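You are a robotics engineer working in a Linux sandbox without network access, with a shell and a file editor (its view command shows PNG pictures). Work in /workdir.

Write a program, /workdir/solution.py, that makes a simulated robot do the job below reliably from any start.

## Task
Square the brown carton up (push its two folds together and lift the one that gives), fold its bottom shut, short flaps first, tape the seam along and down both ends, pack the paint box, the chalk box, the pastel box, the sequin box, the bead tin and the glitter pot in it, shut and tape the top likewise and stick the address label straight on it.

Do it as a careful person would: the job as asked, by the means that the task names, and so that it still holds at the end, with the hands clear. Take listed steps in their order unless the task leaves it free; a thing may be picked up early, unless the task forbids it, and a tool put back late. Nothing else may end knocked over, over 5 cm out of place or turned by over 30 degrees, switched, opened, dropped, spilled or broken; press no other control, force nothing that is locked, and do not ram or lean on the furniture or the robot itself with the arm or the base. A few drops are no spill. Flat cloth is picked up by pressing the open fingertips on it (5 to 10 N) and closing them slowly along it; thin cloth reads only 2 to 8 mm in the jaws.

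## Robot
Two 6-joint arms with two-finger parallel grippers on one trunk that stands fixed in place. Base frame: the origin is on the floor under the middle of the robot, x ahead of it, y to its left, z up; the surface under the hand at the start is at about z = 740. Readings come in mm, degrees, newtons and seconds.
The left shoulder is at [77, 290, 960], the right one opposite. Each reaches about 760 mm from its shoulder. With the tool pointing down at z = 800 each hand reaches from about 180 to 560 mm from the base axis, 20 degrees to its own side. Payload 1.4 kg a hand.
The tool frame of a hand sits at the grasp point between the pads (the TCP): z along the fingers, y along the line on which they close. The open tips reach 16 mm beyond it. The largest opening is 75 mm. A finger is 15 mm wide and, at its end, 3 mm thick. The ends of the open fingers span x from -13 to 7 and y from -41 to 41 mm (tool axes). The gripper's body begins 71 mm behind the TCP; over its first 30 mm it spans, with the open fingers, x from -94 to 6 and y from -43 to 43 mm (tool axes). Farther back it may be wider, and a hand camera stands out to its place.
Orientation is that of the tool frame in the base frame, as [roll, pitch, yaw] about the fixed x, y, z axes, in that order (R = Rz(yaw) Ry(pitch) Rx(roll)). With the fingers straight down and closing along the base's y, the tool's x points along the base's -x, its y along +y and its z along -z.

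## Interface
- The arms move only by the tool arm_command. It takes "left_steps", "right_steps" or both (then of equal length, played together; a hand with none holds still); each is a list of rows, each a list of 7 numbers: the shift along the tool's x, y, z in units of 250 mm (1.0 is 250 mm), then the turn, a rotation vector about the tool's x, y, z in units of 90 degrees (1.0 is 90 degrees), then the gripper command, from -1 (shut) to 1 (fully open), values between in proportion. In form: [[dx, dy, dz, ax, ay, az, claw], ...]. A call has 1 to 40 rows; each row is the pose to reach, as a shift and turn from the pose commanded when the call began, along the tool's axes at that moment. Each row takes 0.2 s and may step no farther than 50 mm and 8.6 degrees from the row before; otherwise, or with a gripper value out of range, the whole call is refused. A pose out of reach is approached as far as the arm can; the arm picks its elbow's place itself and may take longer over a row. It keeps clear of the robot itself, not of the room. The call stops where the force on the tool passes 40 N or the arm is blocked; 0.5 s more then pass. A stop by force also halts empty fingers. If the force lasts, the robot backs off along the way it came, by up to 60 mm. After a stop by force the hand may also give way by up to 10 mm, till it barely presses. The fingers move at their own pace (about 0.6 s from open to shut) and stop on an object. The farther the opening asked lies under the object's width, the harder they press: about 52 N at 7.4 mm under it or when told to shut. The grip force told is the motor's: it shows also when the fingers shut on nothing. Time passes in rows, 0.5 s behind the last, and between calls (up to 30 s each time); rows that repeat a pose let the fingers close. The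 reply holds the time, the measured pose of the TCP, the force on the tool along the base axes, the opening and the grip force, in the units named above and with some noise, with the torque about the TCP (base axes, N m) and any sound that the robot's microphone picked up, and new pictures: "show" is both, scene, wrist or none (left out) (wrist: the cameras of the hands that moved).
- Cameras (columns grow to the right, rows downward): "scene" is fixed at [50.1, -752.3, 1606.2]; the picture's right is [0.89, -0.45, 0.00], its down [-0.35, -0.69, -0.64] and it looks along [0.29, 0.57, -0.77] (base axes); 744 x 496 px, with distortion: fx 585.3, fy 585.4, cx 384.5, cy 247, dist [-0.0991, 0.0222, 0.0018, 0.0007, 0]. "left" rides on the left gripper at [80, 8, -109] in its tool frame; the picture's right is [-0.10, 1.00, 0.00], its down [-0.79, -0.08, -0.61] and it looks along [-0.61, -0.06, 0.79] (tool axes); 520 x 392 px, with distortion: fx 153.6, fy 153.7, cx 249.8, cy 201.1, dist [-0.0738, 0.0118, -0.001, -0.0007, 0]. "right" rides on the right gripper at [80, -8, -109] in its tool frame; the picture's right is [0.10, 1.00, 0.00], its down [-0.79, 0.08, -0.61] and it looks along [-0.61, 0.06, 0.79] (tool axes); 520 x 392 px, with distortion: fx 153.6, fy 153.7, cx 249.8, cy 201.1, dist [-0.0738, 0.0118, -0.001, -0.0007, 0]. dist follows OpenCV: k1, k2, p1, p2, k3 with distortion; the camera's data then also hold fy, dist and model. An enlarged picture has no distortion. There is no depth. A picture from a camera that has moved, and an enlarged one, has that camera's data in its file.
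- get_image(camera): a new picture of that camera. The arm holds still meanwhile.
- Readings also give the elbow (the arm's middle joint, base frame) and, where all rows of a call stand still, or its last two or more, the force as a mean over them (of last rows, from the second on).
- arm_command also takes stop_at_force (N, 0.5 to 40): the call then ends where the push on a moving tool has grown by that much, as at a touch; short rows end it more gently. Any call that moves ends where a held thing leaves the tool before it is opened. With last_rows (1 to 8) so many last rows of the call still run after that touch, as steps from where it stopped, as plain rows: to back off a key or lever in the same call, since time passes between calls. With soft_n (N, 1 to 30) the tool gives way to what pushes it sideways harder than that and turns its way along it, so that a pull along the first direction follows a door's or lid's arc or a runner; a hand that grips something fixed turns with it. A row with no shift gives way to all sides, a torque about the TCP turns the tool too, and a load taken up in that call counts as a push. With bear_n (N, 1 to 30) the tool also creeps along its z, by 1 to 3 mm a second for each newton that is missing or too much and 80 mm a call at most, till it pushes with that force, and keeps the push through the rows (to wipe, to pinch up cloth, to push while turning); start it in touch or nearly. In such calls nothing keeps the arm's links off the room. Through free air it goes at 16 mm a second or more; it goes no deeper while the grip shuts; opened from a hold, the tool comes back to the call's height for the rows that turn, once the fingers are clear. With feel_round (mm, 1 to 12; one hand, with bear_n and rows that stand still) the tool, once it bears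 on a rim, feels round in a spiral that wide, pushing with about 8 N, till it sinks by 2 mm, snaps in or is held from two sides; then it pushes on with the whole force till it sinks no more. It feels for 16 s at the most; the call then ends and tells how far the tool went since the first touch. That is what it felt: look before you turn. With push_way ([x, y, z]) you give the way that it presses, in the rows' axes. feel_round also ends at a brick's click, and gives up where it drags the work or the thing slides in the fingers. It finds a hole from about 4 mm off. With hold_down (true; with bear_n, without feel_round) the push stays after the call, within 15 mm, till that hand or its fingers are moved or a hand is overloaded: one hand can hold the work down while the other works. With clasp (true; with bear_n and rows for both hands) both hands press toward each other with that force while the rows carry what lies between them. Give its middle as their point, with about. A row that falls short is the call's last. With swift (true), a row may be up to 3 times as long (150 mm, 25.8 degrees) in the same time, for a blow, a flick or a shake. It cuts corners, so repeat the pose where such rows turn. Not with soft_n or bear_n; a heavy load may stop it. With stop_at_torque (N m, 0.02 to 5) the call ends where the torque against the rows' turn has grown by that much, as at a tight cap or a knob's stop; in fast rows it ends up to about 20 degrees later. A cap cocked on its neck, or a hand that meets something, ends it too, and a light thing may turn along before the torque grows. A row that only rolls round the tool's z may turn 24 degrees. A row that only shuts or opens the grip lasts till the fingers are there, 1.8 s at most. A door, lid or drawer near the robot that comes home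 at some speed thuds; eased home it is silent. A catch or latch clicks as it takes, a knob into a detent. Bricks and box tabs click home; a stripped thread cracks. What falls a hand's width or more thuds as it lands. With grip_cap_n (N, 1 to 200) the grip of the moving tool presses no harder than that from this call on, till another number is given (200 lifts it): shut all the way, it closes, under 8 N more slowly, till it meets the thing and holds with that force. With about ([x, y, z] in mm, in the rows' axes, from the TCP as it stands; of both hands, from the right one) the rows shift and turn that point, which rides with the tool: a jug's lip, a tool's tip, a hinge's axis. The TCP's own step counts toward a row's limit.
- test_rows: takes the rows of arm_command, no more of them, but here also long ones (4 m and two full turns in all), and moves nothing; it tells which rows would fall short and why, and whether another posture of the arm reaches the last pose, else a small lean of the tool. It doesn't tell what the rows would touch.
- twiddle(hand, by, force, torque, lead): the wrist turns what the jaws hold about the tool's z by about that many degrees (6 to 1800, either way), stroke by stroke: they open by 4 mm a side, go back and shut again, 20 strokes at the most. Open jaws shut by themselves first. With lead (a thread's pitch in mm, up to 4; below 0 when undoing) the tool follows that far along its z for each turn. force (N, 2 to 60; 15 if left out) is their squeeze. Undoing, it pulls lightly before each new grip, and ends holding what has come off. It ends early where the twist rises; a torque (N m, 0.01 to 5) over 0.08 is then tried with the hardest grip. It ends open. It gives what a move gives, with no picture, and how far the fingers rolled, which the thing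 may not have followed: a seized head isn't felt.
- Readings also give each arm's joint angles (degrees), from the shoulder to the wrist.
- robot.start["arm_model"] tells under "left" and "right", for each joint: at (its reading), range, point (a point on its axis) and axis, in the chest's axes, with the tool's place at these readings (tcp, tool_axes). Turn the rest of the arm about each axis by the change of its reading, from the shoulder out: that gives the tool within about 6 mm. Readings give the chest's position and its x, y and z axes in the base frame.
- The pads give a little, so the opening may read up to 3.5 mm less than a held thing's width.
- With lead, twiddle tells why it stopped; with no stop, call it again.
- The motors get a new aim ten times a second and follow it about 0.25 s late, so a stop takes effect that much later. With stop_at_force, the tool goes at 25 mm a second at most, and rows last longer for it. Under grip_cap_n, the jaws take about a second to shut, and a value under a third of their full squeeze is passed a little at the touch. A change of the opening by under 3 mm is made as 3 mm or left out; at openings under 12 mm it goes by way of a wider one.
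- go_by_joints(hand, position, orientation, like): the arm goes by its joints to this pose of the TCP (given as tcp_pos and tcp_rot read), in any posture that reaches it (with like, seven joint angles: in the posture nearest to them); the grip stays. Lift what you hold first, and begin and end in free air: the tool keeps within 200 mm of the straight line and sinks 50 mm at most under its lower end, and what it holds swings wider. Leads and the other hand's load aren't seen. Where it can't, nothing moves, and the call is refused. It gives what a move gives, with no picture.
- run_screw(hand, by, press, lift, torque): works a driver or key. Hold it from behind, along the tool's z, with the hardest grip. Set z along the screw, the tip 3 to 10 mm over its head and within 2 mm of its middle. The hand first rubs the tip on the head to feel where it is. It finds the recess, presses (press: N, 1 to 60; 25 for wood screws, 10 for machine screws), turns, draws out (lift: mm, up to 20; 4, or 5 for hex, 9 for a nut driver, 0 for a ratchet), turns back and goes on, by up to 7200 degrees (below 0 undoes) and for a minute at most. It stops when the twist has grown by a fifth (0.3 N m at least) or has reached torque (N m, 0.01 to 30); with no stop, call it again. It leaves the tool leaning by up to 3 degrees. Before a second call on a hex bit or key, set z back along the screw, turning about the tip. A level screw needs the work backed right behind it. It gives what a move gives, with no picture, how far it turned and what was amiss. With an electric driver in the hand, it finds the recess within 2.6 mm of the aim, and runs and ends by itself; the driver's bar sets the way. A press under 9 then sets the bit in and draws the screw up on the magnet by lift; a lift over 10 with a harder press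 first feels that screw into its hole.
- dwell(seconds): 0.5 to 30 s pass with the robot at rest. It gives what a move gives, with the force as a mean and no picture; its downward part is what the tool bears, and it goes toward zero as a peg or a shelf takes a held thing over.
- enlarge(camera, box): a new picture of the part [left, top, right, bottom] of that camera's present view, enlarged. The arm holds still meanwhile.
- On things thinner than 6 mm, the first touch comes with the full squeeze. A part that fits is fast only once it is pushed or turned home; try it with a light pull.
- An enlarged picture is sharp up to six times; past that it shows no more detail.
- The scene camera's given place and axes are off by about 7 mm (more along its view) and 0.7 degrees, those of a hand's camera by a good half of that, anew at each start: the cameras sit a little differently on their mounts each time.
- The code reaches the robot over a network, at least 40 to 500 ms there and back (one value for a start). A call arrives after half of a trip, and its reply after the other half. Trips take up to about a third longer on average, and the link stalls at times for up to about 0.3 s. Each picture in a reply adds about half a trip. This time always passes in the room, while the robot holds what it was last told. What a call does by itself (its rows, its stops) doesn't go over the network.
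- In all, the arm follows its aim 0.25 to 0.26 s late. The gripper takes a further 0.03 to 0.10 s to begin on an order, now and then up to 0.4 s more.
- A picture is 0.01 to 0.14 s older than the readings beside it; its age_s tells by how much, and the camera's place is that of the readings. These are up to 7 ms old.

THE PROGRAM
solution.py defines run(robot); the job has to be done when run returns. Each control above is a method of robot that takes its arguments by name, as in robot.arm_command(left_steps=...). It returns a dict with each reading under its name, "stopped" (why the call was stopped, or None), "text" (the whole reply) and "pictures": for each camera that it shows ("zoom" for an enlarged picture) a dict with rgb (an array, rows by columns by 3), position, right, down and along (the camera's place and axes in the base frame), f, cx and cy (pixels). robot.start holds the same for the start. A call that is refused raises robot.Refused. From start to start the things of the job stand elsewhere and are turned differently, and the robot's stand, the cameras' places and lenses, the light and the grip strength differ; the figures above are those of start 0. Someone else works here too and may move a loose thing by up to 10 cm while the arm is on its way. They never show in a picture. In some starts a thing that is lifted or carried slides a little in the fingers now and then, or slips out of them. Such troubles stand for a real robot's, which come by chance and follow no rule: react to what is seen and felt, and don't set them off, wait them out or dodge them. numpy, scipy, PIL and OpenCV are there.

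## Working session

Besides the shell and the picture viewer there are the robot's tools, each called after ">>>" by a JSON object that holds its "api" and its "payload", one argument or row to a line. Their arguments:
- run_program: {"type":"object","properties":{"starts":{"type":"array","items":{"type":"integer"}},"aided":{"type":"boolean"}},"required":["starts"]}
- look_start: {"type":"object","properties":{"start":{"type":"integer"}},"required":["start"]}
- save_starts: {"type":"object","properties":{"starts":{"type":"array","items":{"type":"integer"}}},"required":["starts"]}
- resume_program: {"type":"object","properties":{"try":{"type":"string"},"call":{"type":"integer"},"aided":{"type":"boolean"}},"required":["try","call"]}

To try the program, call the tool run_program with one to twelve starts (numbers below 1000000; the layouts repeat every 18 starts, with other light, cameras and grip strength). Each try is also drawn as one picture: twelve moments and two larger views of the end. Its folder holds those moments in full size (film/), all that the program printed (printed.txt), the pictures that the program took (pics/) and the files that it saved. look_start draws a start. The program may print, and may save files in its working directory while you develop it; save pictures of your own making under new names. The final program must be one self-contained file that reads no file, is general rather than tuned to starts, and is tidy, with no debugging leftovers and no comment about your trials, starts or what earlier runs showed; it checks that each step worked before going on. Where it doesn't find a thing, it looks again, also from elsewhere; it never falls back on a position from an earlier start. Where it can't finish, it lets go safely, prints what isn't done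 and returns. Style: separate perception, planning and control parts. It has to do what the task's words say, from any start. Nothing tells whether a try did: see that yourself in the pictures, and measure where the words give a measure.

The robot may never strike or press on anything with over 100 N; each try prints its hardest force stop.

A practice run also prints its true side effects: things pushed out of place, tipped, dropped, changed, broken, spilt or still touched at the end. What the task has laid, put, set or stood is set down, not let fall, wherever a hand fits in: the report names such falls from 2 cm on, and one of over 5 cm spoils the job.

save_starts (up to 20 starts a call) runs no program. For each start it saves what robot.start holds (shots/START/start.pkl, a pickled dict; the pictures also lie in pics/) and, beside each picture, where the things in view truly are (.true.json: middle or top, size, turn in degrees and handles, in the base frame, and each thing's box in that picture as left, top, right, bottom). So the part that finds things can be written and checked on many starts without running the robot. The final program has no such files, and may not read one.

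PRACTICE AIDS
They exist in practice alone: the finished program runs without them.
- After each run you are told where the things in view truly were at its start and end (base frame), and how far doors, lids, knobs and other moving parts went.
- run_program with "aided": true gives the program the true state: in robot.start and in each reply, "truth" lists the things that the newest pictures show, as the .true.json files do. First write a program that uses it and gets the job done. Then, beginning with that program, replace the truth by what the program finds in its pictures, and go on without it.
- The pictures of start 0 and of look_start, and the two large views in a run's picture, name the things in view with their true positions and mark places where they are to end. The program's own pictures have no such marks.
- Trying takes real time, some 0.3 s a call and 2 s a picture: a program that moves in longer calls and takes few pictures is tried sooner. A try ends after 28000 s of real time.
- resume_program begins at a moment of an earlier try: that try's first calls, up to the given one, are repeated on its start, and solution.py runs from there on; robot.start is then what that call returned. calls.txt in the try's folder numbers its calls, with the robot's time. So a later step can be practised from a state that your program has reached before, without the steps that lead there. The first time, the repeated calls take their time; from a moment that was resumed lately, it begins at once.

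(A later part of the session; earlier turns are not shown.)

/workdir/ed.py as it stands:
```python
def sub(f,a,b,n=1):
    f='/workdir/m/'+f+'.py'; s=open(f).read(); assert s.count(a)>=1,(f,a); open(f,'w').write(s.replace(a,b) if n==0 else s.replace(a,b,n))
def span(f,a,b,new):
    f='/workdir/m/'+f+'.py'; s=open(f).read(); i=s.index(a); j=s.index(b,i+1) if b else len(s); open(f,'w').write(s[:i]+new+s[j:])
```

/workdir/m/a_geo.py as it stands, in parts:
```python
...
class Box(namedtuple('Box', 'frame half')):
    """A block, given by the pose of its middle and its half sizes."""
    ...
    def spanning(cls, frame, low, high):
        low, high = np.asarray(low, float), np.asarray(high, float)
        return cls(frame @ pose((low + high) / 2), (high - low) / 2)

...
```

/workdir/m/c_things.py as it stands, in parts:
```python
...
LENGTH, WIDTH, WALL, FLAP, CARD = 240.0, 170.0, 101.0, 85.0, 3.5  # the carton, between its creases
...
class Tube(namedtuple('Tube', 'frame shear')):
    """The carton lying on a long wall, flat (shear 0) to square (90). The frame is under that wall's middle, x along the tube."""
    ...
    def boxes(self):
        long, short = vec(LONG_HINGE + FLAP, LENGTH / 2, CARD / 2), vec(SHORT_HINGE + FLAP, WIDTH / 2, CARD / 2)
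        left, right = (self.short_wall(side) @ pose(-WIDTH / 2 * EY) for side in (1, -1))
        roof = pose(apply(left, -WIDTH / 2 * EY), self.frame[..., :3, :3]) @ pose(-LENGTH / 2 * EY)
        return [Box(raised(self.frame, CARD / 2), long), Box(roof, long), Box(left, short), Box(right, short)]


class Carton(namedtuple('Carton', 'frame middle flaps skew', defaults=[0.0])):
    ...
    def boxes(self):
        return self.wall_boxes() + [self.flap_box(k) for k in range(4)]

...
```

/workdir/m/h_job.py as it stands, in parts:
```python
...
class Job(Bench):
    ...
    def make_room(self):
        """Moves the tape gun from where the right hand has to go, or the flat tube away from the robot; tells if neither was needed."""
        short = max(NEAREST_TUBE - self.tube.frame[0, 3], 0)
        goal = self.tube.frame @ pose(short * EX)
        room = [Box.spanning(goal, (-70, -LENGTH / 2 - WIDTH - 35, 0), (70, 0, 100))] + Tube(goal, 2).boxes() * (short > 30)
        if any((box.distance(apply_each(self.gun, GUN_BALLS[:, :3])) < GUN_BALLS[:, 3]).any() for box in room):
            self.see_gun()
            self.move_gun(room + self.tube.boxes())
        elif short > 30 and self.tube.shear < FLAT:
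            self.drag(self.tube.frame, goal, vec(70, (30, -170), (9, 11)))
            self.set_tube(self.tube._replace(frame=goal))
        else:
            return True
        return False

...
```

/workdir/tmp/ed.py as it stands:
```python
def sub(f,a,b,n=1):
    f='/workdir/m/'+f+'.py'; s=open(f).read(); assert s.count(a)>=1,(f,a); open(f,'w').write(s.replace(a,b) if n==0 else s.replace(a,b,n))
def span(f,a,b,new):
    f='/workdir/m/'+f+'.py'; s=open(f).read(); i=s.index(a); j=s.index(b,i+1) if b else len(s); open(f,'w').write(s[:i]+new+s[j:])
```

```bash
cd /workdir && cat m/g_job.py m/f_control.py dev.py
```

```text
# ======================================================================================================= the job
def block(low, high):
    return Box.spanning(pose(), low, high)


def grid(xs, ys, zs):
    return np.array(list(itertools.product(xs, ys, zs)), float)


def spread_out(points, factor):
    return points.mean(0) + (points - points.mean(0)) * factor


def outline(boxes):
    return np.concatenate(corners_of(boxes))


class Hands:
    """Free-air moves and looks: planning and control put together."""

    def __init__(self, robot):
        self.rig = Rig(robot)
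        self.arms = self.rig.arms
        self.planner = Planner(self.arms)
        self.obstacles = self.planner.obstacles

    def move(self, paths, **options):
        stopped = self.rig.move(paths, **options)
        if stopped:
            raise Trouble(f'a move was stopped: {stopped}')

    def go(self, hand, poses, opening=None, **gauge_options):
        """Takes the hand through free air to a pose, or to the first of several. An idle arm that is in their way is parked."""
        arm, second, poses = self.arms[hand], self.arms[OTHER[hand]], np.reshape(poses, (-1, 4, 4))
        if arm.adrift:
            self.rig.anchor(hand)
        goal, widest = poses[0], max(arm.opening, opening or 0)
        gauge = self.planner.gauge(hand, widest, **gauge_options)
        way = None if second.idle and gauge.from_other(inverse(hand, poses)[0]).min() < 0 else self.planner.route(hand, goal, gauge)
        if way is None and second.idle:
            self.park(second.hand)
            way = self.planner.route(hand, goal, self.planner.gauge(hand, widest, **gauge_options))
        if way is None:
            raise Trouble(f'no free way for the {hand} arm')
        self.move({hand: way}, hold=1, opening=opening)
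        self.rig.anchor(hand)

    def park(self, hand):
        way = self.planner.route(hand, tip_at(vec(290, 390 * SIDE[hand], 1060), tool_axes((15 * SIDE[hand], 70, 0))))
        if way is not None:
            self.move({hand: way})

    def check_grip(self, hand, width):
        if abs(self.arms[hand].opening - width + 1) > 4.5:
            raise Trouble(f'the {hand} hand does not hold what it should')

    def lift(self, hand, load, height):
        """Lifts what the fingers have gripped."""
        arm = self.arms[hand]
        arm.load, arm.taken_at = load, arm.goal
        self.move({hand: raised(arm.goal, vec(15, height))}, step=9, hold=1)

    def set_down(self, hand, tool, opening):
        """Lowers what the hand holds till the tool is at this pose, and opens the fingers."""
        self.move({hand: raised(tool, 12)}, step=10)
        self.arms[hand].load = NO_LOAD
        self.move({hand: raised(tool, -2)}, step=4, hold=2)
        self.rig.grip(hand, opening)

    def let_go(self):
        """Takes both hands off whatever they touch; what they still carry goes back to where it was taken."""
        for hand, arm in self.arms.items():
            if arm.opening < arm.load.width - 8:
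                arm.load = NO_LOAD
            if not arm.load.weight and arm.opening > arm.asked_opening + 1.5:
                self.rig.grip(hand, arm.opening + 14)
            self.rig.move({hand: self.planner.way_out(hand)}, step=12, hold=1)
        for hand, arm in self.arms.items():
            if arm.load.weight:
                self.go(hand, raised(arm.taken_at, vec(70, 0)))
                self.set_down(hand, arm.taken_at, arm.opening + 20)
                self.move({hand: raised(arm.taken_at, 70)}, step=12)
            self.rig.grip(hand, 0)

    def view(self, hand, points, sight, **search_options):
        self.go(hand, self.planner.viewpoint(hand, points, sight, **search_options))
        return self.rig.look(hand, points)

    def view_from_above(self, hand, points, distance, attempt=0):
        """Each further attempt looks from another side."""
        facing = heading(points.mean(0) - vec(100, 330 * SIDE[hand], 0))
        turn, pitch, farther = ((0, 58, 1), (-30, 72, 1.15), (30, 48, 1.15), (0, 82, 1.3))[attempt % 4]
        return self.view(hand, points, (facing + turn * SIDE[hand], pitch, distance * farther, 0))

    def follow(self, targets, tolerance, **options):
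        """Moves the hands through their targets, (pose, force) each, while they keep up; tells how many they reached."""
        trackers, rows = [Tracker(self.arms[hand]) for hand in targets], list(zip(*targets.values()))
        for reached, row in enumerate(rows):
            self.move({t.arm.hand: t.path(*target) for t, target in zip(trackers, row)}, **options)
            if max([tracker.learn() for tracker in trackers]) > tolerance:
                return reached
        return len(rows)


class Bench(Hands):
    """Keeps track of where the things are. Each see_ method looks, again and from elsewhere if need be."""
    ATTEMPTS = 4

    def __init__(self, robot):
        super().__init__(robot)
        self.sheet = self.tube = self.carton = self.gun = self.label = None
        self.goods = {}

    def look_for_sheet(self, hand, guess):
        """A view of the whole sheet from this hand, and the sheet's frame in it. `guess` is a frame, or None."""
        region = np.vstack([grid((520, 700), (-420, -100, 300), (TABLE,)), grid((660, 840), (-420, -100, 300), (1000,))])
        for pitch in (30, 36, 24, 45, 30):
            points = region if guess is None else spread_out(sheet_corners(guess), 1.3)
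            sight = (0.6 * heading(points.mean(0) - shoulder(hand)), pitch, 560 if guess is None else 480, 0)
            view = self.view(hand, points, sight, spread=(12, 6, 40, 15))
            plane, share = find_sheet(view)
            if share > 0.88 and guess is not None:
                return view, plane
            guess = plane if share > 0.65 else None
        raise Trouble('the instruction sheet was not found')

    def calibrate(self):
        """Measures the arms' errors by looking at the instruction sheet from many postures."""
        self.obstacles['unknown'] = [block((140, -900, TABLE), (1200, 900, 850))]
        self.obstacles['sheet'] = [block((490, -900, TABLE), (1200, 900, 1030))]
        sightings, target, plane = [], None, None
        for hand in ('right', 'left'):
            self.park(OTHER[hand])
            self.rig.grip(hand, 0)
            view, plane = self.look_for_sheet(hand, plane)
            self.obstacles['sheet'] = sheet_boxes(shifted(plane, -50 * EX))
            target = target or SheetPrint(view, plane)
            facing, own = heading(place_of(plane) - shoulder(hand)), [target.sighting(view, plane)]
            for turn, pitch, distance, roll in ((-25, 25, 330, 75), (20, 55, 330, 80), (0, 60, 300, 0), (-20, 55, 330, -80),
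                                                (25, 20, 330, -70), (0, 12, 330, 20)):
                view = self.view(hand, sheet_corners(plane), (facing + turn, pitch, distance, roll), spread=(12, 8, 40, 20))
                own.append(target.sighting(view, plane))
            own = [sighting for sighting in own if sighting]
            if len(own) < 4:
                raise Trouble(f'the {hand} camera saw too little of the instruction sheet')
            self.rig.lenses[hand].white = paper_white(own)
            sightings += own
        calibration, self.sheet, error = calibrate(sightings, plane)
        if error > 1.0:
            raise Trouble('the pictures of the instruction sheet do not agree')
        self.rig.recalibrate(calibration)
        self.obstacles['sheet'] = sheet_boxes(self.sheet)

    def hiders(self, *names):
        return corners_of([box for name in names for box in self.obstacles.get(name, [])])

    def see(self, what, hands, points, distance, find, least=0.55):
        """`find` gets views of these points; gives what it finds once the pictures agree with that."""
        for attempt in range(self.ATTEMPTS):
            area = spread_out(points, 1 + 0.4 * attempt)
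            found = find([self.view_from_above(hand, area, distance, attempt) for hand in hands])
            if found.agreement >= least and found.shown >= 0.6:
                return found.value
        raise Trouble(f'{what} was not found')

    def see_tube(self):
        points = grid((150, 600), (-400, 260), (TABLE,)) if self.tube is None else spread_out(outline(self.tube.boxes()), 1.25)
        self.set_tube(self.see('the carton', HANDS, points, 430, lambda views: find_tube(views, self.tube, self.hiders('gun'))))

    def set_tube(self, tube):
        self.tube, self.obstacles['carton'] = tube, tube.boxes()

    def see_carton(self, hands=HANDS, low=None):
        """The hand named by `low` adds a low view along the seam, in which the long flaps stand out."""
        points = spread_out(outline(self.carton._replace(flaps=np.minimum(self.carton.flaps, 40)).boxes()), 1.3)
        views = [self.view(low, points, (yaw_of(self.carton.frame) - 90 * SIDE[low], 22, 360, 0))] if low else []
        self.set_carton(self.see('the carton', hands, points, 420, lambda more: find_carton(views + more, self.carton, self.hiders('gun'))))

    def set_carton(self, carton):
        self.carton, self.obstacles['carton'] = carton, carton.boxes()

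    def see_gun(self):
        if self.gun is None:
            self.set_gun(self.see('the tape gun', ['right'], grid((200, 650), (-600, -230), (TABLE,)), 430, find_gun, 0.3))
        points = spread_out(outline(gun_boxes(self.gun)), 1.3)
        self.set_gun(self.see('the tape gun', ['right'], points, 320, lambda views: find_gun(views, self.gun, self.hiders('carton'))))

    def set_gun(self, gun):
        self.gun, self.obstacles['gun'] = gun, gun_boxes(gun)

    def see_label(self):
        hiders = [sheet_corners(self.sheet)]
        if self.label is None:
            points = grid((530, 820), (-600, -220), (TABLE + 40,))
            self.label = self.see('the label', ['right'], points, 400, lambda views: find_label(views, None, hiders))
        points = spread_out(feeder_box(self.label).corners(), 1.8)
        self.label = self.see('the label', ['right'], points, 270, lambda views: find_label(views, self.label, hiders))
        self.obstacles['feeder'] = [feeder_box(self.label)]

    def search_goods(self, goods):
        """Finds these goods roughly, anywhere on the table's left."""
        views, area = [], grid((190, 470, 750), (80, 300, 540), (TABLE,))
        for attempt in range(self.ATTEMPTS):
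            views.append(self.view_from_above('left', area, 440, attempt))
            found = {good: find_good(views, good, hiders=self.hiders('carton') + [sheet_corners(self.sheet)]) for good in goods if attempt}
            for good in [good for good in found if found[good].agreement >= 0.25 and found[good].shown > 0.35]:
                self.set_good(good, found[good].value)
                goods = [other for other in goods if other != good]
            if not goods:
                return
        raise Trouble(f'the {goods[0].name} was not found')

    def see_good(self, good):
        for attempt in range(self.ATTEMPTS):
            guess = self.goods[good]
            view = self.view_from_above('left', drum(guess, 110, 0, 30), 260, attempt)
            found = find_good([view], good, guess, 110, self.hiders('carton'))
            if found.agreement >= 0.33 and found.shown > 0.85:
                return self.set_good(good, found.value)
            self.search_goods([good])
        raise Trouble(f'the {good.name} was not seen well')

    def set_good(self, good, frame):
        self.goods[good], self.obstacles[good.name] = frame, [good.box(frame)]

    def survey(self):
        self.see_tube()
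        self.see_gun()
        self.see_label()
        self.search_goods(GOODS)
        self.obstacles['unknown'] = [block((0, 560, TABLE), (1200, 1200, 800)), block((0, -1200, TABLE), (1200, -640, 800))]


# ======================================================================================================= control
class Arm:
    """What is known of one arm. `tool` and `goal` are true poses; `read` and `sent` are in the motors' terms."""

    def __init__(self, hand):
        self.hand, self.load, self.wrench, self.adrift = hand, NO_LOAD, np.zeros(6), True
        self.q = self.read = self.tool = self.goal = self.sent = self.opening = self.asked_opening = self.force = self.taken_at = None

    def balls(self, opening=None, loaded=True):
        own = hand_balls(self.opening if opening is None else opening)
        return np.vstack([own[:-CAMERA_BALLS], self.load.balls[:None if loaded else 0], own[-CAMERA_BALLS:]])

    @property
    def tip(self):
        return apply(self.tool, FINGERTIP)

    @property
    def idle(self):
        return self.load.weight == 0 and not self.wrench.any() and self.opening < self.asked_opening + 1.2


class Rig:
    """Moves the arms along paths of true poses and forces, and takes pictures with their cameras."""
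    MOST_ROWS, LONGEST_STEP, WIDEST_TURN = 40, 48.0, 8.3

    def __init__(self, robot):
        self.robot, self.calibration, self.heard = robot, Calibration(), ''
        self.arms = {hand: Arm(hand) for hand in HANDS}
        self.take_in(robot.start)
        self.lenses = {hand: Lens(robot.start['pictures'][hand], self.arms[hand].read) for hand in HANDS}
        for arm in self.arms.values():
            arm.goal, arm.sent, arm.asked_opening = arm.tool, arm.read, arm.opening

    def take_in(self, reply):
        for hand, arm in self.arms.items():
            if f'{hand}_tcp_pos' in reply:
                arm.read = pose(reply[f'{hand}_tcp_pos'], Rotation.from_euler('xyz', reply[f'{hand}_tcp_rot'], degrees=True).as_matrix())
                arm.q = inverse(hand, arm.read)[0]
                arm.tool = self.calibration.tool(hand, arm.q)
                arm.opening = float(reply[f'{hand}_opening'])
                arm.force = np.array(reply.get(f'{hand}_mean force', reply[f'{hand}_wrist_force']), float)
        self.heard += ''.join(line for line in reply.get('text', '').splitlines() if line.startswith('heard'))
        misses = np.array(re.findall(r'short by ([\d.]+) mm and ([\d.]+) degrees', reply.get('text', '')), float)
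        if 'out of reach' in reply.get('text', ''):
            for hand, arm in self.arms.items():
                arm.adrift |= f'{hand} hand out of reach' in reply['text']
            if not len(misses) or np.any(misses > (8, 3)):
                return reply.get('stopped') or 'out of reach'
        return reply.get('stopped')

    def recalibrate(self, calibration):
        self.calibration = calibration
        for hand, arm in self.arms.items():
            arm.tool = arm.goal = calibration.tool(hand, arm.q)

    def commands(self, hand, path):
        """The poses to ask for: beyond the path by as much as the soft joints give under its forces and the load."""
        load = self.arms[hand].load
        wrenches = path.wrenches + Path.through(path.poses, EZ * load.weight, load.centre).wrenches
        q, _ = self.calibration.readings(hand, path.poses)
        q = q + np.degrees(np.einsum('kij,kj->ki', jacobian(hand, q), wrenches) / STIFFNESS)
        return forward(hand, np.clip(q, JOINT_RANGE[:, 0] + (1, 1, 18, 1, 2, 1), JOINT_RANGE[:, 1] - (1, 1, 1, 1, 2, 1)))

    def move(self, paths, step=33.0, turn=6.8, hold=0, opening=None, **options):
        """Plays paths of equal length, one a hand, and tells why that was stopped, or None."""
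        def counts(paths, step, turn):
            gaps = [gap(path.poses[:-1], path.poses[1:]) for path in paths]
            return np.ceil(np.max([np.maximum(distances / step, angles / turn) for distances, angles in gaps], 0) + 1e-6).astype(int)

        def asked(hand):
            return Path.through(np.concatenate([self.arms[hand].sent[None], self.commands(hand, rows[hand].part(1))]))

        rows = {}
        for hand, path in paths.items():
            arm = self.arms[hand]
            rows[hand] = Path(arm.goal[None], arm.wrench[None]).then(path if isinstance(path, Path) else Path.through(path))
            if opening is not None:
                arm.asked_opening = opening
        cuts = counts([*rows.values(), *map(asked, rows)], 1.1 * step, 1.1 * turn)
        rows = {hand: path.divided(cuts) for hand, path in rows.items()}
        commands = {hand: asked(hand) for hand in rows}
        cuts = counts(commands.values(), self.LONGEST_STEP, self.WIDEST_TURN)
        order = np.r_[1:cuts.sum() + 1, [cuts.sum()] * hold].astype(int)
        rows, commands = ({hand: path.divided(cuts) for hand, path in some.items()} for some in (rows, commands))
        for first in range(0, len(order), self.MOST_ROWS):
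            some = order[first:first + self.MOST_ROWS]
            stopped = self.send({hand: path.poses[some] for hand, path in commands.items()}, options)
            for hand, path in rows.items():
                arm = self.arms[hand]
                if stopped:
                    arm.goal, arm.sent, arm.wrench, arm.adrift = arm.tool, arm.read, np.zeros(6), True
                else:
                    arm.goal, arm.sent, arm.wrench = path.poses[some[-1]], commands[hand].poses[some[-1]], path.wrenches[some[-1]]
            if stopped:
                return stopped
        return None

    def send(self, commands, options):
        steps = {}
        for hand, poses in commands.items():
            local = inv(self.arms[hand].sent) @ poses
            claw = np.full(len(poses), np.clip(2 * self.arms[hand].asked_opening / FULL_OPENING - 1, -1, 1))
            steps[f'{hand}_steps'] = np.column_stack([place_of(local) / 250, rotvec(local[:, :3, :3]) / 90, claw]).tolist()
        return self.take_in(self.robot.arm_command(**steps, **options))

    def anchor(self, hand):
        """In free air: makes the robot's commanded pose the one that is meant, where a stop may have parted them."""
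        arm = self.arms[hand]
        distance, angle = gap(arm.read, arm.sent)
        if arm.adrift or distance > 9 or angle > 3.5:
            sent = self.commands(hand, Path.through(arm.goal))[0]
            angles = Rotation.from_matrix(sent[:3, :3]).as_euler('xyz', degrees=True)
            try:
                arm.adrift = bool(self.take_in(self.robot.go_by_joints(hand=hand, position=place_of(sent).tolist(), orientation=angles.tolist())))
            except self.robot.Refused:
                return
            arm.sent = arm.read if arm.adrift else sent
            self.wait(0.6)

    def wait(self, seconds):
        self.take_in(self.robot.dwell(seconds=seconds))

    def grip(self, hand, opening, **options):
        """Sets the fingers and tells the opening that they come to."""
        arm = self.arms[hand]
        self.move({hand: Path(arm.goal[None], arm.wrench[None])}, hold=3, opening=opening, **options)
        return arm.opening

    def look(self, hand, points):
        """A picture from the hand's camera, enlarged to these points."""
        lens, arm = self.lenses[hand], self.arms[hand]
        box = lens.box_around(apply_each(inv(arm.tool), points))
        picture = self.robot.enlarge(camera=hand, box=box)['pictures']['zoom']
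        second = self.arms[OTHER[hand]]
        own = arm.balls(loaded=False)[:-CAMERA_BALLS]
        screens = [(apply_each(arm.tool, own[:, :3]), own[:, 3]),
                   arm_balls(second.hand, inverse(second.hand, second.tool)[0], second.balls(loaded=False))]
        return View(picture, hand, lens, self.calibration, screens)


class Tracker:
    """Keeps a point of a tool on its way against unknown forces, with a force that it sums up from the point's errors.

    Where the point presses on a surface, an error that way tells where the surface is, and the way is shifted instead.
    """

    def __init__(self, arm, point=FINGERTIP, gain=0.5, limit=7.0):
        self.arm, self.point, self.gain, self.limit = arm, point, gain, limit
        self.trim, self.shift, self.pressing = np.zeros((3, 3))

    def path(self, poses, force=(0, 0, 0), pressing=False):
        self.pressing = unit(force) * pressing
        self.trim = self.across(self.trim)
        return Path.through(shifted(poses, self.shift), force + self.trim, self.point)

    def across(self, v):
        return v - self.pressing * (self.pressing @ v)

    def learn(self):
        """Takes the present error into account and tells how large it is."""
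        error = apply(self.arm.goal, self.point) - apply(self.arm.tool, self.point)
        push = self.gain * point_stiffness(self.arm.hand, self.arm.q, self.point) @ self.across(error)
        self.trim = capped(self.across(self.trim + push), self.limit)
        self.shift = capped(self.shift - 0.8 * (error - self.across(error)), 18)
        return norm(error)




# ---------------------------------------------------------------- development only
import pickle, io, traceback, base64, zlib, time, os
np.set_printoptions(precision=1, suppress=True, linewidth=170)
_logf = open('dev.txt', 'w')
def say(*a): print(*a, file=_logf, flush=True)
RESUME = None; UNTIL = None; VERBOSE = False; KEEP = True
class _P(pickle.Pickler):
    def persistent_id(self, o):
        if isinstance(o, Rec): return '#robot'
        if isinstance(o, type) and globals().get(o.__name__) is o and o.__module__ == Trouble.__module__: return o.__name__
def dumps(o):
    b = io.BytesIO(); _P(b).dump(o); return b.getvalue()
def loads(b, robot=None):
    u = pickle.Unpickler(io.BytesIO(b))
    class U(pickle.Unpickler):
        def persistent_load(self, n): return robot if n == '#robot' else globals()[n]
    return U(io.BytesIO(b)).load()
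class Rec:
    def __init__(self, robot):
        self.robot, self.start, self.Refused = robot, robot.start, robot.Refused
        self.n = RESUME[0] if RESUME else 0; self.truth = {}; self.truth_seen = {}; self.fresh = {}; self.log = []; self.states = {}; self.t = 0; self.views = 0; self.tag = ''
        self.note(robot.start)
    def note(self, r):
        self.t = r.get('t', self.t)
        if r.get('pictures'):
            self.fresh = {k['name']: k for k in r.get('truth') or []}; self.truth.update(self.fresh); self.truth_seen.update(self.fresh)
    def __getattr__(self, name):
        f = getattr(self.robot, name)
        def g(**kw):
            try: r = f(**kw)
            except self.Refused as e: say('  REFUSED', name, e); raise
            self.n += 1; self.note(r)
            if name not in ('enlarge', 'get_image'):
                extra = [l for l in r['text'].split('\n') if not l.startswith(('stops so far', 't:', 'left_', 'right_', 'chest', 'left joints', 'right joints', 'truth'))]
                if extra and not extra[0].startswith('heard: rip'): say('  !', self.n, name, ' | '.join(extra)[:260])
            self.log.append((self.n, name, kw, {k: v for k, v in r.items() if k not in ('pictures', 'truth')}))
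            return r
        return g
_look, _move = Rig.look, Rig.move
def look(self, hand, points):
    v = _look(self, hand, points); R = self.robot; R.views += 1
    if KEEP: open('v%03d.pkl' % R.n, 'wb').write(dumps(dict(view=v, truth=R.fresh, tag=R.tag, calibration=self.calibration.values, t=R.t)))
    return v
def move(self, paths, **kw):
    s = _move(self, paths, **kw)
    if VERBOSE:
        for h in paths:
            a = self.arms[h]
            say('  mv', self.robot.n, h[0], a.tip.round(), 'err', (a.tip - apply(a.goal, FINGERTIP)).round(), '%.0fd' % gap(a.tool, a.goal)[1], 'F', a.force.round(), 'w', a.wrench[:3].round(), 'o', a.opening)
    return s
Rig.look, Rig.move = look, move
def tcarton(t):
    ab=lambda n:''.join(w[0] for w in n.split()[2:4]); o=''
    a,b=t.get('brown carton left wall'),t.get('brown carton right wall'); k=t.get('brown carton')
    if k: o+="T%s "%k.get("tilt")
    if a and b: a,b=vec(*a['centre']),vec(*b['centre']); o+='mid %s yaw %.1f '%((a+b)/2,heading(a-b)-90)
    return o+' '.join('%s:%.0f'%(ab(n),k['now']) for n,k in sorted(t.items()) if 'carton' in n and 'now' in k and 'back wall' not in n and 'right wall' not in n)
def peek(job,cams=('scene',)):
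    t={}
    for c in cams: t.update({k['name']:k for k in job.rig.robot.get_image(camera=c).get('truth') or []})
    say('   PEEK',job.rig.robot.n,tcarton(t)); return t
def snap(job,at,size=400,cam='scene'):
    R=job.rig.robot; p=R.start['pictures'].get('scene') or R.get_image(camera='scene')['pictures']['scene']; l=apply(inv(camera_pose(p)),at); u=l[:2]/l[2]*p['f']+(p['cx'],p['cy']); h=size/2*p['f']/l[2]*vec(1.5,1); u=np.clip(u,h,(744,496)-h)
    cv2.imwrite('snap%04d.png'%R.n,R.enlarge(camera='scene',box=[int(v) for v in(*(u-h),*(u+h))])['pictures']['zoom']['rgb'][:,:,::-1])
def _wrap(name,report):
    f=getattr(Bench,name)
    def g(self,*a,**k):
        R=self.rig.robot; R.truth_seen={}; r=f(self,*a,**k); say('  SEE',R.n,name[4:],report(self,R.truth_seen,*a)); return r
    setattr(Bench,name,g)
def _d(frame,k,turn=0): return str(np.r_[place_of(frame)[:2]-k['centre'][:2],wrap(yaw_of(frame)-k['yaw']-turn,180)]) if k else '-'
_wrap('see_tube',lambda j,t:'%s %.0f | %s'%(flat_place(j.tube.frame),j.tube.shear,tcarton(t)))
_wrap('see_carton',lambda j,t,*a:'%s %s sk %.0f | %s'%(flat_place(j.carton.frame),j.carton.flaps.round(),j.carton.skew,tcarton(t)))
_wrap('see_gun',lambda j,t:'%s err %s'%(flat_place(j.gun),_d(j.gun@pose((-141.5,50.5,0)),t.get('red tape gun'))))
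_wrap('see_label',lambda j,t:'%s err %s'%(flat_place(j.label),_d(j.label,t.get('address label'),90)))
_wrap('see_good',lambda j,t,g:'%s %s err %s'%(g.name,flat_place(j.goods[g]),_d(j.goods[g],t.get(g.name))))
_locate=locate; SCORES=[]
def locate(*a,**k):
    f=_locate(*a,**k)
    if VERBOSE or (f.agreement<0.6 and len(f.value)!=3): say('     fit',f.value.round(),'%.2f %.2f'%f[1:])
    return f
class FRESH: pass
FRESH = FRESH(); FRESH.packed = []; FRESH.label_laid = False
def checkpoint(job, name, index):
    R = job.rig.robot; R.states[name] = (R.n, dumps((job, index, R.truth))); pickle.dump(R.states, open('states.pkl', 'wb'))
def run(robot):
    robot = Rec(robot); first = k = 0; t0 = time.time()
    if RESUME: job, first, robot.truth = loads(zlib.decompress(base64.b64decode(RESUME[1])), robot)
    else: job = Job(robot)
    for _a in job.arms.values(): vars(_a).setdefault('taken_at', None)
    for _k, _v in vars(Job.__new__(Job) if 0 else FRESH).items(): vars(job).setdefault(_k, _v)
    try:
        steps = job.steps()
        for k in range(first, len(steps)):
            checkpoint(job, str(k), k); robot.tag = str(k)
            if UNTIL is not None and k >= UNTIL: break
            say('== %d %s  call %d t %.0f real %.0f' % (k, steps[k][0], robot.n, robot.t, time.time() - t0))
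            if not job.attempt(*steps[k]): checkpoint(job, 'e', k); return
        else: checkpoint(job, str(len(steps)), len(steps))
        if 'experiment' in globals(): experiment(job); checkpoint(job, 'x', k)
    except Exception: say(traceback.format_exc()); print('EXC', traceback.format_exc()[-300:]); checkpoint(job, 'e', k)
    finally:
        say('== end call %d t %.0f real %.0f views %d' % (robot.n, robot.t, time.time() - t0, robot.views)); pickle.dump(robot.log, open('log.pkl', 'wb'))
def folds(job):
    t={}
    for c in ('right','left'): t.update({k['name']:k for k in job.rig.robot.get_image(camera=c).get('truth') or []})
    o=[]
    for h,n in (('right','brown carton right wall'),('left','brown carton left wall')):
        k=t.get(n)
        if k: p=vec(*k['pivot']); p=2*vec(*k['centre'])-p if h=='right' else p; o.append('%s %s s=%.1f'%(h[0],apply(inv(job.arms[h].tool),p).round(),k['now']))
    say('    FOLDS',*o)
WATCH = None; SNAP = 0
_hmove = Hands.move
def hmove(self, paths, **k):
    try: _hmove(self, paths, **k)
    finally:
        R = self.rig.robot
        if WATCH and WATCH[0] <= R.n <= WATCH[1]:
            t = {}
            for c in ('right', 'left', 'scene'):
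                t.update({k['name']: k for k in R.get_image(camera=c).get('truth') or []})
                if 'brown carton left wall' in t and 'brown carton right wall' in t: break
            say('     W', R.n, tcarton(t))
            if SNAP: snap(self, np.mean([a.tip for a in self.arms.values() if a.hand in paths], 0), SNAP)
Hands.move = hmove
```

```bash
cd /workdir && cat m/c_things.py; (LIM=-3 ./id 0,1,2,3 4,5,6,7) 2>&1 | tail -60
```

```text
# ========================================================================================= the things of the job
TABLE = 740.0
LENGTH, WIDTH, WALL, FLAP, CARD = 240.0, 170.0, 101.0, 85.0, 3.5  # the carton, between its creases
SHEET_WIDTH, SHEET_HEIGHT, SHEET_LEAN, SHEET_FOOT = 420.0, 297.0, 30.0, TABLE + 1


def sheet_plane(x, y, yaw, lean=SHEET_LEAN, z=SHEET_FOOT):
    """The instruction sheet's frame: from the middle of its foot, x to the right, y up the sheet, z out of it."""
    return pose(vec(x, y, z), rot(EZ, yaw) @ rot(EY, lean) @ aim(-EX, -EY))


def sheet_corners(plane):
    return apply_each(plane, vec((-0.5, 0.5, 0.5, -0.5), (0, 0, 1, 1), 0) * (SHEET_WIDTH, SHEET_HEIGHT, 0))


def sheet_boxes(plane):
    """The sheet with its prop, and the room's wall behind it."""
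    wall = place_of(plane)[0] + 190
    return [Box.spanning(plane, (-SHEET_WIDTH / 2, 0, -120), (SHEET_WIDTH / 2, SHEET_HEIGHT, 2)),
            Box.spanning(pose(), (wall, -1500, 0), (wall + 500, 1500, 2000))]


# ---------------------------------------------------------------------------------------------------- the carton
LONG_HINGE, SHORT_HINGE = 51.5, 47.5  # from the walls' middle to the creases of the long and the short flaps
ON_FLAPS, ON_BOTTOM = LONG_HINGE + FLAP, LONG_HINGE + CARD / 2  # height of the walls' middle over the table


class Tube(namedtuple('Tube', 'frame shear')):
    """The carton lying on a long wall, flat (shear 0) to square (90). The frame is under that wall's middle, x along the tube."""

    def short_wall(self, side):
        """From its lower fold the wall runs along -y."""
        return self.frame @ pose(vec(0, side * LENGTH / 2, CARD / 2 + CARD * cos(self.shear) * (side > 0)), rot(EX, -self.shear))

    def boxes(self):
        long, short = vec(LONG_HINGE + FLAP, LENGTH / 2, CARD / 2), vec(SHORT_HINGE + FLAP, WIDTH / 2, CARD / 2)
        left, right = (self.short_wall(side) @ pose(-WIDTH / 2 * EY) for side in (1, -1))
        roof = pose(apply(left, -WIDTH / 2 * EY), self.frame[..., :3, :3]) @ pose(-LENGTH / 2 * EY)
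        return [Box(raised(self.frame, CARD / 2), long), Box(roof, long), Box(left, short), Box(right, short)]


class Carton(namedtuple('Carton', 'frame middle flaps skew', defaults=[0.0])):
    """The carton standing. The frame is on the table, y along the seam; `middle` is the height of the walls' middle.

    Sides are numbered 0 to 3: +y (short), -x (long), -y (short), +x (long). `flaps` are the upper flaps' angles, 0 upright.
    `skew` is how far the short walls are turned from square.
    """

    @property
    def top(self):
        return self.middle + LONG_HINGE + CARD / 2

    def side(self, k):
        """The frame at the middle of a side's upper crease: y outward, z up."""
        if k % 2:
            return self.frame @ level_pose((k - 2) * WIDTH / 2 * cos(self.skew), (k - 2) * WIDTH / 2 * sin(self.skew), self.middle + LONG_HINGE, 90 * k)
        return self.frame @ level_pose(0, (1 - k) * LENGTH / 2, self.middle + SHORT_HINGE, 90 * k + self.skew)

    def flap(self, k, angle=None):
        """The frame at a flap's crease: y out of its outer face, z toward its edge."""
        return turned(self.side(k), EX, self.flaps[..., k] if angle is None else angle)

    def flap_box(self, k, angle=None):
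        half = (LENGTH if k % 2 else WIDTH - 8) / 2 - 1
        return Box.spanning(self.flap(k, angle), (-half, -CARD / 2, 0), (half, CARD / 2, FLAP))

    def wall_boxes(self):
        halves = [(LENGTH if k % 2 else WIDTH) / 2 + CARD / 2 for k in range(4)]
        walls = [Box.spanning(self.side(k), (-h, -CARD / 2, -self.middle - (LONG_HINGE if k % 2 else SHORT_HINGE)), (h, CARD / 2, 0))
                 for k, h in enumerate(halves)]
        return walls + [Box.spanning(self.frame, (-WIDTH / 2, -LENGTH / 2, 0), (WIDTH / 2, LENGTH / 2, 2 * CARD))] * (self.middle < ON_FLAPS)

    def boxes(self):
        return self.wall_boxes() + [self.flap_box(k) for k in range(4)]

    def facing(self, yaw):
        """The same carton, described by whichever of its two frames is nearer to this yaw."""
        if abs(wrap(yaw_of(self.frame) - yaw)) <= 90:
            return self
        return self._replace(frame=turned(self.frame, EZ, 180), flaps=np.roll(self.flaps, 2))


# ------------------------------------------------------------------------------- the goods, the gun and the label
def drum(frame, radius, low, high):
    """Corners of a cylinder about a frame's z."""
    angles = np.arange(0, 360, 15)[:, None]
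    return apply_each(frame, vec(radius * cos(angles), radius * sin(angles), vec(low, high)).reshape(-1, 3))


class Good(namedtuple('Good', 'name size round tint')):
    """One of the things to be packed. Its frame is under its middle, x along its length."""

    def box(self, frame):
        return Box(raised(frame, self.size[2] / 2), vec(*self.size) / 2)

    def solid(self, frame):
        return drum(frame, self.size[1] / 2, 0, self.size[2]) if self.round else self.box(frame).corners()


GOODS = [Good('paint box', (90, 45, 28), False, (-0.6, -0.45)), Good('chalk box', (85, 52, 22), False, (-0.5, 0.46)),
         Good('pastel box', (75, 48, 20), False, (0.56, -0.75)), Good('sequin box', (60, 45, 24), False, (0.36, 0.56)),
         Good('bead tin', (52, 52, 24), True, (0.16, -1.1)), Good('glitter pot', (42, 42, 32), True, (0.48, 0.24))]

# The gun's frame is at the roller's middle: x from the handle to the roller, y toward the roll, z along the roller.
GUN_LYING, ROLLER, TAPE_WIDTH = 29.0, 12.0, 50.0  # the frame's height when it lies; the roller's radius
ROLL, ROLL_RADIUS, HUB, HUB_RADIUS = pose((-107, 60, 0)), 53.5, pose((-107, 60, 26)), 35.0
HANDLE = ((-294, 22, -15), (-169, 43, 15))
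GUN_CENTRE, GUN_WEIGHT = vec(-110, 42, -4), 3.7
GUN_BALLS = np.array([(0, 0, z, 13) for z in (-17, 0, 17)] + [(-30, 20, z, 17) for z in (-15, 12)]
                     + [(-107 + 30 * cos(a), 60 + 30 * sin(a), 0, 32) for a in range(0, 360, 45)]
                     + [(x, 32.5, 0, 18) for x in range(-280, -170, 25)], float)


def gun_grip(p):
    """The tool in the gun's frame, from its place along and across the handle, its lean to the roller and its turn."""
    p = np.asarray(p, float)
    return pose(vec(p[..., 0], 32.5, p[..., 1]), leaning(vec(p[..., 2], 0, p[..., 3])))


def gun_boxes(frame):
    return [Box.spanning(frame, *span) for span in (HANDLE, ((-160, 22, -29), (-53, 95, 27)), ((-143, 5, -29), (-70, 112, 27)),
                                                    ((-60, -12, -29), (12, 40, 27)))]


# The label's frame is at its middle, x along its length and away from the end that stands out over the feeder.
LABEL_LENGTH, LABEL_WIDTH, FEEDER_HEIGHT = 114.0, 76.0, 75.0


def label_corners(frame):
    return apply_each(frame, vec((-1, 1, 1, -1), (-1, -1, 1, 1), 0) * (LABEL_LENGTH / 2, LABEL_WIDTH / 2, 0))


def label_thirds(frame, droops):
    """The corners of a label that is held by its first third, while the others droop by these angles."""
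    third, hinge = LABEL_LENGTH / 3, frame @ pose(-LABEL_LENGTH / 2 * EX)
    hinges = itertools.accumulate(np.moveaxis(droops, -1, 0), lambda last, droop: turned(last @ pose(third * EX), EY, droop), initial=hinge)
    return [apply_each(hinge, vec((0, 1, 1, 0), (-1, -1, 1, 1), 0) * (third, LABEL_WIDTH / 2, 0)) for hinge in hinges]


def feeder_box(label):
    return Box.spanning(label, (-27, -60, -FEEDER_HEIGHT), (91, 60, -1))


layout 0
  FAIL 2 square the carton up TypeError("can't multiply sequence by non-int of type 'numpy.bool'") [('square_up', 42), ('make_room', 50)]
  station None calls 10 rows 116 pics 10 2s
layout 1
9    pick -0.00536362230259968 52 [ -3.2  -0.6 -56.9]
11    pick -34.41872715839597 45 [  6.6   1.5 -56.6]
11    stage 6.093405235177155 45 [ 34.5   8.  -44.7]
    18 l press on the carton room 21@0 free -3@1 [-162.   46.   21.] 
  station [ 425. -120.] calls 522 rows 4982 pics 127 170s
layout 2
9    pick -0.9501564345154669 52 [  0.3  -0.3 -57. ]
11    pick -2.8377637546746324 45 [  4.2  -0.6 -56.8]
12    pick -10.003058686871508 52 [  8.6  -9.2 -55.6]
12    stage 13.382409979209026 52 [ 32.1  15.7 -44.4]
    18 l press on the carton room 23@0 free -3@1 [-162.   46.   21.] 
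  station [425. -50.] calls 520 rows 4975 pics 125 151s
layout 3
9    pick -0.7849007887125552 52 [ -0.9   0.  -57. ]
13    pick -23.152601260727018 42 [  8.6   9.3 -55.6]
13    stage 9.216024279640834 42 [ 37.9  15.8 -39.5]
    18 l press on the carton room 22@0 free -3@1 [-163.   46.   18.] 
  station [425. -40.] calls 523 rows 5015 pics 125 153s
layout 4
9    pick -0.008811545636628892 52 [  0.5   2.1 -57. ]
11    pick -30.56962507241036 45 [  4.4  -5.4 -56.6]
11    stage 12.483694823974187 45 [ 18.3 -22.6 -49.1]
13    pick -19.75632984856631 42 [ 10.5   6.6 -55.6]
13    stage 14.007281840023573 42 [ 39.6  -5.8 -40.6]
    18 l press on the carton room 21@0 free -3@1 [-162.   46.   21.] 
  station [425. -90.] calls 534 rows 5077 pics 129 171s
layout 5
9    pick -0.7849007887125552 52 [ -0.8   0.4 -57. ]
12    pick -10.431486858289595 52 [  5.6  11.7 -55.5]
12    stage 6.484063997599717 52 [ 28.2  14.8 -47.3]
    18 l press on the carton room 26@0 free -3@1 [-164.   46.   17.] 
  station [419.4 -40. ] calls 523 rows 4935 pics 125 152s
layout 6
  FAIL 2 square the carton up TypeError("can't multiply sequence by non-int of type 'numpy.bool'") [('square_up', 42), ('make_room', 50)]
  station None calls 10 rows 117 pics 10 3s
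layout 7
8    pick -3.2145234253540877 45 [  3.   -8.3 -56.3]
9    pick -0.1370669274024401 52 [ -2.5   0.  -56.9]
11    pick -79.92231161087835 45 [  0.2   4.3 -56.8]
11    stage -4.584699768700454 60 [ 40.   -2.1 -40.5]
12    pick -0.5287845717280923 52 [  1.9   3.7 -56.8]
    18 l press on the carton room 21@0 free -3@1 [-162.   46.   21.] 
  station [ 425. -100.] calls 521 rows 4981 pics 127 149s
```

```bash
cd /workdir && ./py - <<'E'
from ed import *
sub('h_job',"room = [Box.spanning(goal, (-70, -LENGTH / 2 - WIDTH - 35, 0), (70, 0, 100))] + Tube(goal, 2).boxes() * (short > 30)","room = [Box.spanning(goal, (-70, -LENGTH / 2 - WIDTH - 35, 0), (70, 0, 100))] + (Tube(goal, 2).boxes() if short > 30 else [])")
E
LIM=-3 ./id 0 6,8 8 | tail -30; cat m/e_plan2.py | head -220
```

```text
layout 0
  station [ 391.1 -100. ] calls 229 rows 2456 pics 55 74s
layout 6
    3 l clasp the carton room -7@0 free 0@0 [-56.  -8.  11.   7.  11.] [ -35.   32.  120.   91.   30. -121.]
  station [425. -40.] calls 231 rows 2391 pics 55 66s
layout 8
  station [425. -40.] calls 232 rows 2428 pics 57 54s
def blend(knots, marks, places):
    """Knots (stack, knot, value), given at `marks`, interpolated at `places`."""
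    return np.einsum('kw,nkc->nwc', [np.interp(places, marks, one) for one in np.eye(len(marks))], knots)


def clearance(points, boxes):
    """The least distance from the points of each shape in a stack to any of the boxes."""
    return np.min([box.distance(points).min(-1) for box in boxes], 0)


# ------------------------------------------------------------------------------------------- squaring the carton up
FLAT, AJAR = 6.0, 38.0  # the shears under which the tube counts as flat, and under which it has to be lifted by its fold
STOP_UNTIL = 104.0  # the shear up to which the left fold is held
NEAREST_TUBE = 340.0  # how far from the robot the tube has to lie


def plan_stop(planner, tube, upright):
    """The left tips over the table next to the left fold, on it, and out of the leaning tube's way.

    The flat tube gives only if `upright` tips meet it between its two layers, so their foremost corner is to be at that height.
    """
    points = vec(0, LENGTH / 2 + 4, 0) + vec(0, (25, 0, 40), (70, 0, 50))

    def cost(poses):
        corners = rotate(inv(tube.frame) @ poses[:, :1], TIP_CORNERS)
        foremost = np.exp(-corners[..., 1])
        return 3 * np.abs((foremost * corners[..., 2]).sum(-1) / foremost.sum(-1) - corners[..., 2].min(-1) - 2.6) * upright

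    def build(p):
        return tube.frame @ tip_at(points, leaning(p[:, None]))

    gauge = planner.gauge('left', 0, touching=True, other=None)
    return planner.solve(gauge, build, (8, -32 if upright else -48, 0), (14, 6 if upright else 4, 18), 'hold the left fold', cost)[1]


def plan_lift(planner, tube, force):
    """The right tips over the table, on it, at the right fold, and then lifting that along its arc: poses, and forces from the fold on.

    The push grows to `force` with the fold just off the table. From there on it presses along the wall and keeps the tube down.
    """
    flat = tube.shear < FLAT
    shears = np.minimum((2 if flat else tube.shear) + vec(0, 7, 7, 7, 7, 13, 22, 32, 44, 58, 72, 86, 100), 102)
    folds = vec(0, -LENGTH / 2 - WIDTH * cos(shears), WIDTH * sin(shears) - (0 if flat else 6))
    points = np.vstack([vec(0, folds[0, 1] + vec(-30, -14), (folds[0, 2] + 55, 0)), folds])
    along = np.minimum(vec(9, 9, 18, force - 4, force, 19, 12, 9, 8, 8, 8, 8, 8), force if flat else 8)
    opening = np.interp(shears, (9, 25, 90), (1, 2.5, 3.5))
    forces = along[:, None] * vec(0, cos(shears), -sin(shears)) + opening[:, None] * vec(0, sin(shears), cos(shears))
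    gauge = planner.gauge('right', 0, touching=True, without=['carton'], other=None)
    poses = planner.solve(gauge, lambda p: tube.frame @ tip_at(points, leaning(p[:, None])), (5, 15, 0), (14, 2, 8), 'lift the right fold')[1]
    return poses, rotate(tube.frame, forces)


def plan_shear(planner, tube, shears, opening):
    """The right tips coming up to the right wall and pushing it through these angles: poses and forces.

    Past square, open fingers lie astride the wall's upper crease and press the tube onto the table, so that it cannot slide.
    """
    shears = np.r_[shears[0], shears[0], shears]
    pitch = np.maximum(shears / 2, 25)
    below = np.clip(opening / 2 / sin(shears / 2), 18, 48)
    points = apply(Tube(tube.frame, shears).short_wall(-1), vec(0, below - WIDTH, -3))
    points += rotate(tube.frame, vec(0, sin(pitch), cos(pitch)) * opening / 2)
    points[:2] += rotate(tube.frame, ((0, -60, 50), (0, -35, 0)))
    down_the_wall = np.interp(shears, (96, STOP_UNTIL, 137), (0, 12, 6))[:, None] * vec(0, cos(shears), -sin(shears))
    forces = rotate(tube.frame, (opening > 0) * (down_the_wall + np.interp(shears, (60, 100), (0, 4))[:, None] * vec(0, sin(shears), cos(shears))))

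    def build(p):
        return tip_at(points, tube.frame[:3, :3] @ leaning(vec(8, 90 - pitch, 0) + blend(p.reshape(-1, 2, 3), (40, 140), shears)))

    gauge = planner.gauge('right', opening, touching=True, without=['carton'], other=None)
    return planner.solve(gauge, build, np.zeros(6), (14, 6, 12, 12, 2, 6), 'push the right wall')[1], forces


# ------------------------------------------------------------------------------------- carrying between both hands
def plan_clasp(planner, hand, frames, rolls, half, spin, carton_at):
    """One hand's poses for carrying the carton between the fingertips, with a way in before and a way out behind.

    `frames` are level, midway between the tips and with y through them; the tips turn about that line by `rolls`.
    They keep their grip only while the fingers are nearly level.
    """
    s, ends = SIDE[hand], np.r_[0, 0, np.arange(len(frames)), -1, -1]
    frames, rolls = frames[ends], np.asarray(rolls, float)[ends]
    away = np.zeros((len(ends), 3))
    away[[0, 1, -2, -1]] = ((0, 50 * s, 60), (0, 25 * s, 0), (0, 25 * s, 0), (0, 50 * s, 60))
    places = np.clip(np.arange(len(ends)) - 2, 0, len(ends) - 5) / (len(ends) - 5)

    def build(p):
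        ahead = sin(blend(p[:, 1:, None], np.linspace(0, 1, 4), places)[..., 0])
        fingers = unit(vec(ahead, -s * np.sqrt(1 - ahead ** 2), -0.235))
        swing = np.cross(-s * EY, fingers)
        swing = from_rotvec((unit(swing) * np.degrees(np.arcsin(norm(swing)))[..., None]).reshape(-1, 3)).reshape(*ahead.shape, 3, 3)
        return frames @ tip_at(s * half * EY + away, swing @ aim(-s * EY, rotate(rot(EY, p[:, :1] + rolls), -EX)))

    gauge = planner.gauge(hand, 0, touching=True, without=['carton'], boxes=carton_at(frames, rolls), other=None)
    return planner.solve(gauge, build, (spin, 12, 12, 12, 12), (25, 13, 13, 13, 13), 'clasp the carton')[1]


# --------------------------------------------------------------------------------------------------- the flaps
def crease_torque(angles):
    """N mm that it takes to fold a flap on."""
    return np.interp(angles, (0, 15, 90, 150), (0, 240, 360, 370))


def plan_fold(planner, hand, carton, k, angles):
    """A hand coming up to flap k and folding it through these angles, and the forces for that."""
    angles = np.r_[angles[0], angles[0], angles]
    radii, side = np.interp(angles, (0, 90, 140), (68, 61, 58)), carton.side(k)
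    flaps = carton.flap(k, angles)
    points = apply(flaps, vec(0, 4, radii))
    points[:2] += rotate(side, ((0, 35, 60), (0, 16, 4)))
    inward = heading(-side[:3, 1])
    nominal = vec(0.5 * inward - 35 * SIDE[hand], np.interp(angles, (0, 90, 150), (22, 48, 72)), 0)
    middle = -(WIDTH if k % 2 else LENGTH) / 2
    others_half = Box.spanning(side, (-130, middle - 80, 0), (130, middle + 9, 220))
    others = [carton.flap_box(j) for j in range(4) if j % 2 != k % 2] + [others_half]

    def build(p):
        return tip_at(points, tool_axes(nominal + blend(p.reshape(-1, 3, 3), (0, 75, 150), angles)))

    gauge = planner.gauge(hand, 0, touching=True, without=['carton'], boxes=carton.wall_boxes() + others + [carton.flap_box(k, angles)], other=None)
    poses = planner.solve(gauge, build, np.zeros(9), (16, 9, 25) * 3, 'fold a flap')[1]
    return poses, -flaps[:, :3, 1] * (crease_torque(angles) / radii)[:, None]


def plan_pinch(planner, hand, moving, k, along, other=None):
    """How a hand pinches the upright long flap k of a moving carton, near this place along the seam.

    Gives the merit of that, and the poses: above the flap, on it along the way, and above it.
    """
    above, options = vec(60, *np.zeros(len(moving.frame) - 2), 60), []
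    gauge = planner.gauge(hand, 40, touching=True, without=['carton'], boxes=moving.boxes(), other=other)
    for way in (0, 180):
        def build(p, way=way):
            return raised(moving.flap(k) @ pose(vec(np.clip(p[:, :1], -100, 100), 0, FLAP - 10), leaning(vec(p[:, 1:], 0, way))), above)

        best, margin = planner.choose(gauge, build, (along * (2 - k), 0), (40, 20))
        options.append((min(margin, 12) - 0.05 * norm(best - (along * (2 - k), 0)), build(best[None])[0]))
    return max(options, key=lambda option: option[0])


def plan_turn(planner, carton, goal, hands=HANDS, sides=(1, 3)):
    """A hand that takes the carton to this frame by a long flap, and its poses."""
    moving = carton._replace(frame=between(carton.frame, goal, np.r_[0, np.linspace(0, 1, 7), 1]))
    options = [(*plan_pinch(planner, hand, moving, k, 0), hand) for hand, k in itertools.product(hands, sides)]
    merit, poses, hand = max(options, key=lambda option: option[0])
    if merit < -5:
        raise Trouble('neither arm has room to turn the carton')
    return hand, poses


def plan_unskew(planner, carton, overshoot):
    """Both hands' poses as each holds a long flap and they shear the carton past square and back to it."""
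    skews = carton.skew * vec(1, 1, 0.5, 0, 0, 0, 0) - np.sign(carton.skew) * overshoot * vec(0, 0, 0, 0, 1, 0, 0)
    moving, options = carton._replace(frame=np.tile(carton.frame, (len(skews), 1, 1)), skew=skews), []
    for k in (1, 3):
        merit, left = plan_pinch(planner, 'left', moving, k, 70)
        second_merit, right = plan_pinch(planner, 'right', moving, 4 - k, -70, left)
        options.append((min(merit, second_merit), {'left': left, 'right': right}))
    merit, plans = max(options, key=lambda option: option[0])
    if merit < -8:
        raise Trouble('the arms have no room to square the standing carton')
    return plans


def plan_seam_hold(planner, carton, first):
    """The left hand's open fingers over both long flaps, then pressing them from the angle `first` to flat; with openings and forces."""
    angles = np.r_[first, np.linspace(first, 90, 6)]
    radius = max(70.0, (WIDTH / 2 + 3 - FULL_OPENING / 2) / sin(first))
    radii = np.interp(angles, (first, 90), (radius, 70))
    points = apply(inv(carton.frame) @ carton.flap(3, angles), vec(0, 4, radii))
    openings = np.minimum(2 * points[:, 0], FULL_OPENING)
    points = vec(0, 10, points[:, 2] + 45 * (np.arange(7) == 0))

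    def build(p):
        return carton.frame @ tip_at(points, tool_axes(vec(p[:, :1], blend(p[:, 1:, None], (45, 90), angles)[..., 0], 0)))

    gauge = planner.gauge('left', FULL_OPENING, touching=True, without=['carton'], boxes=carton.wall_boxes(), other=None)
    poses = planner.solve(gauge, build, (-88, 50, 60), (3, 6, 6), 'hold the seam')[1]
    return poses, openings, 2 * crease_torque(angles) * 1.1 / radii * sin(angles)


def plan_press(planner, hand, frame, points, angles, other=None):
    """Closed fingertips that reach these points of a frame, and the places above them, in one posture near `angles`."""
    points = np.asarray(points, float)
    places = np.concatenate([points + 35 * EZ, points])
    gauge = planner.gauge(hand, 0, touching=True, other=other)
    poses = planner.solve(gauge, lambda p: frame @ tip_at(places, tool_axes(p[:, None])), angles, (20, 6, 30), 'press on the carton', least=-12)[1]
    return poses[len(points):]


def plan_drag(planner, frame, goal, points):
    """Both hands' poses with their tips on these two points of a thing, on its way from one frame to the other."""
    frames = between(frame, goal, np.linspace(0, 1, 7))
    left = plan_press(planner, 'left', pose(), apply(frames, points[0]), (-60, 55, 0))
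    return {'left': left, 'right': plan_press(planner, 'right', pose(), apply(frames, points[1]), (45, 55, 0), left)}


# ------------------------------------------------------------------------------------------------------ the tape gun
TAPING_GRIP, TURNING_GRIP = vec(-192, -2, 3, 180), vec(-190, -2, 10, 0)
UPRIGHT, LEANING = 88.0, 40.0  # the handle's slope at the first and at the last end of the seam
DOWN_THE_ENDS = 52.0


def gun_load(grip):
    local = inv(gun_grip(grip))
    return Load(np.column_stack([apply_each(local, GUN_BALLS[:, :3]), GUN_BALLS[:, 3]]), apply(local, GUN_CENTRE), GUN_WEIGHT, 22.0)


def taping_pose(carton, y, z, slope):
    """The gun's frame with its roller across the seam at y, z from the middle of the carton's top."""
    x = -vec(0, cos(slope), sin(slope))
    return carton.frame @ pose(vec(0, y, carton.top + np.asarray(z, float)), aim(np.broadcast_to(-EX, x.shape), x))


def slope_at(y):
    return np.interp(y, (-76, 95), (UPRIGHT, LEANING))


def taping_yaw(carton, station):
    """How the carton has to stand for the gun to pass between the left arm and the robot's trunk."""
```

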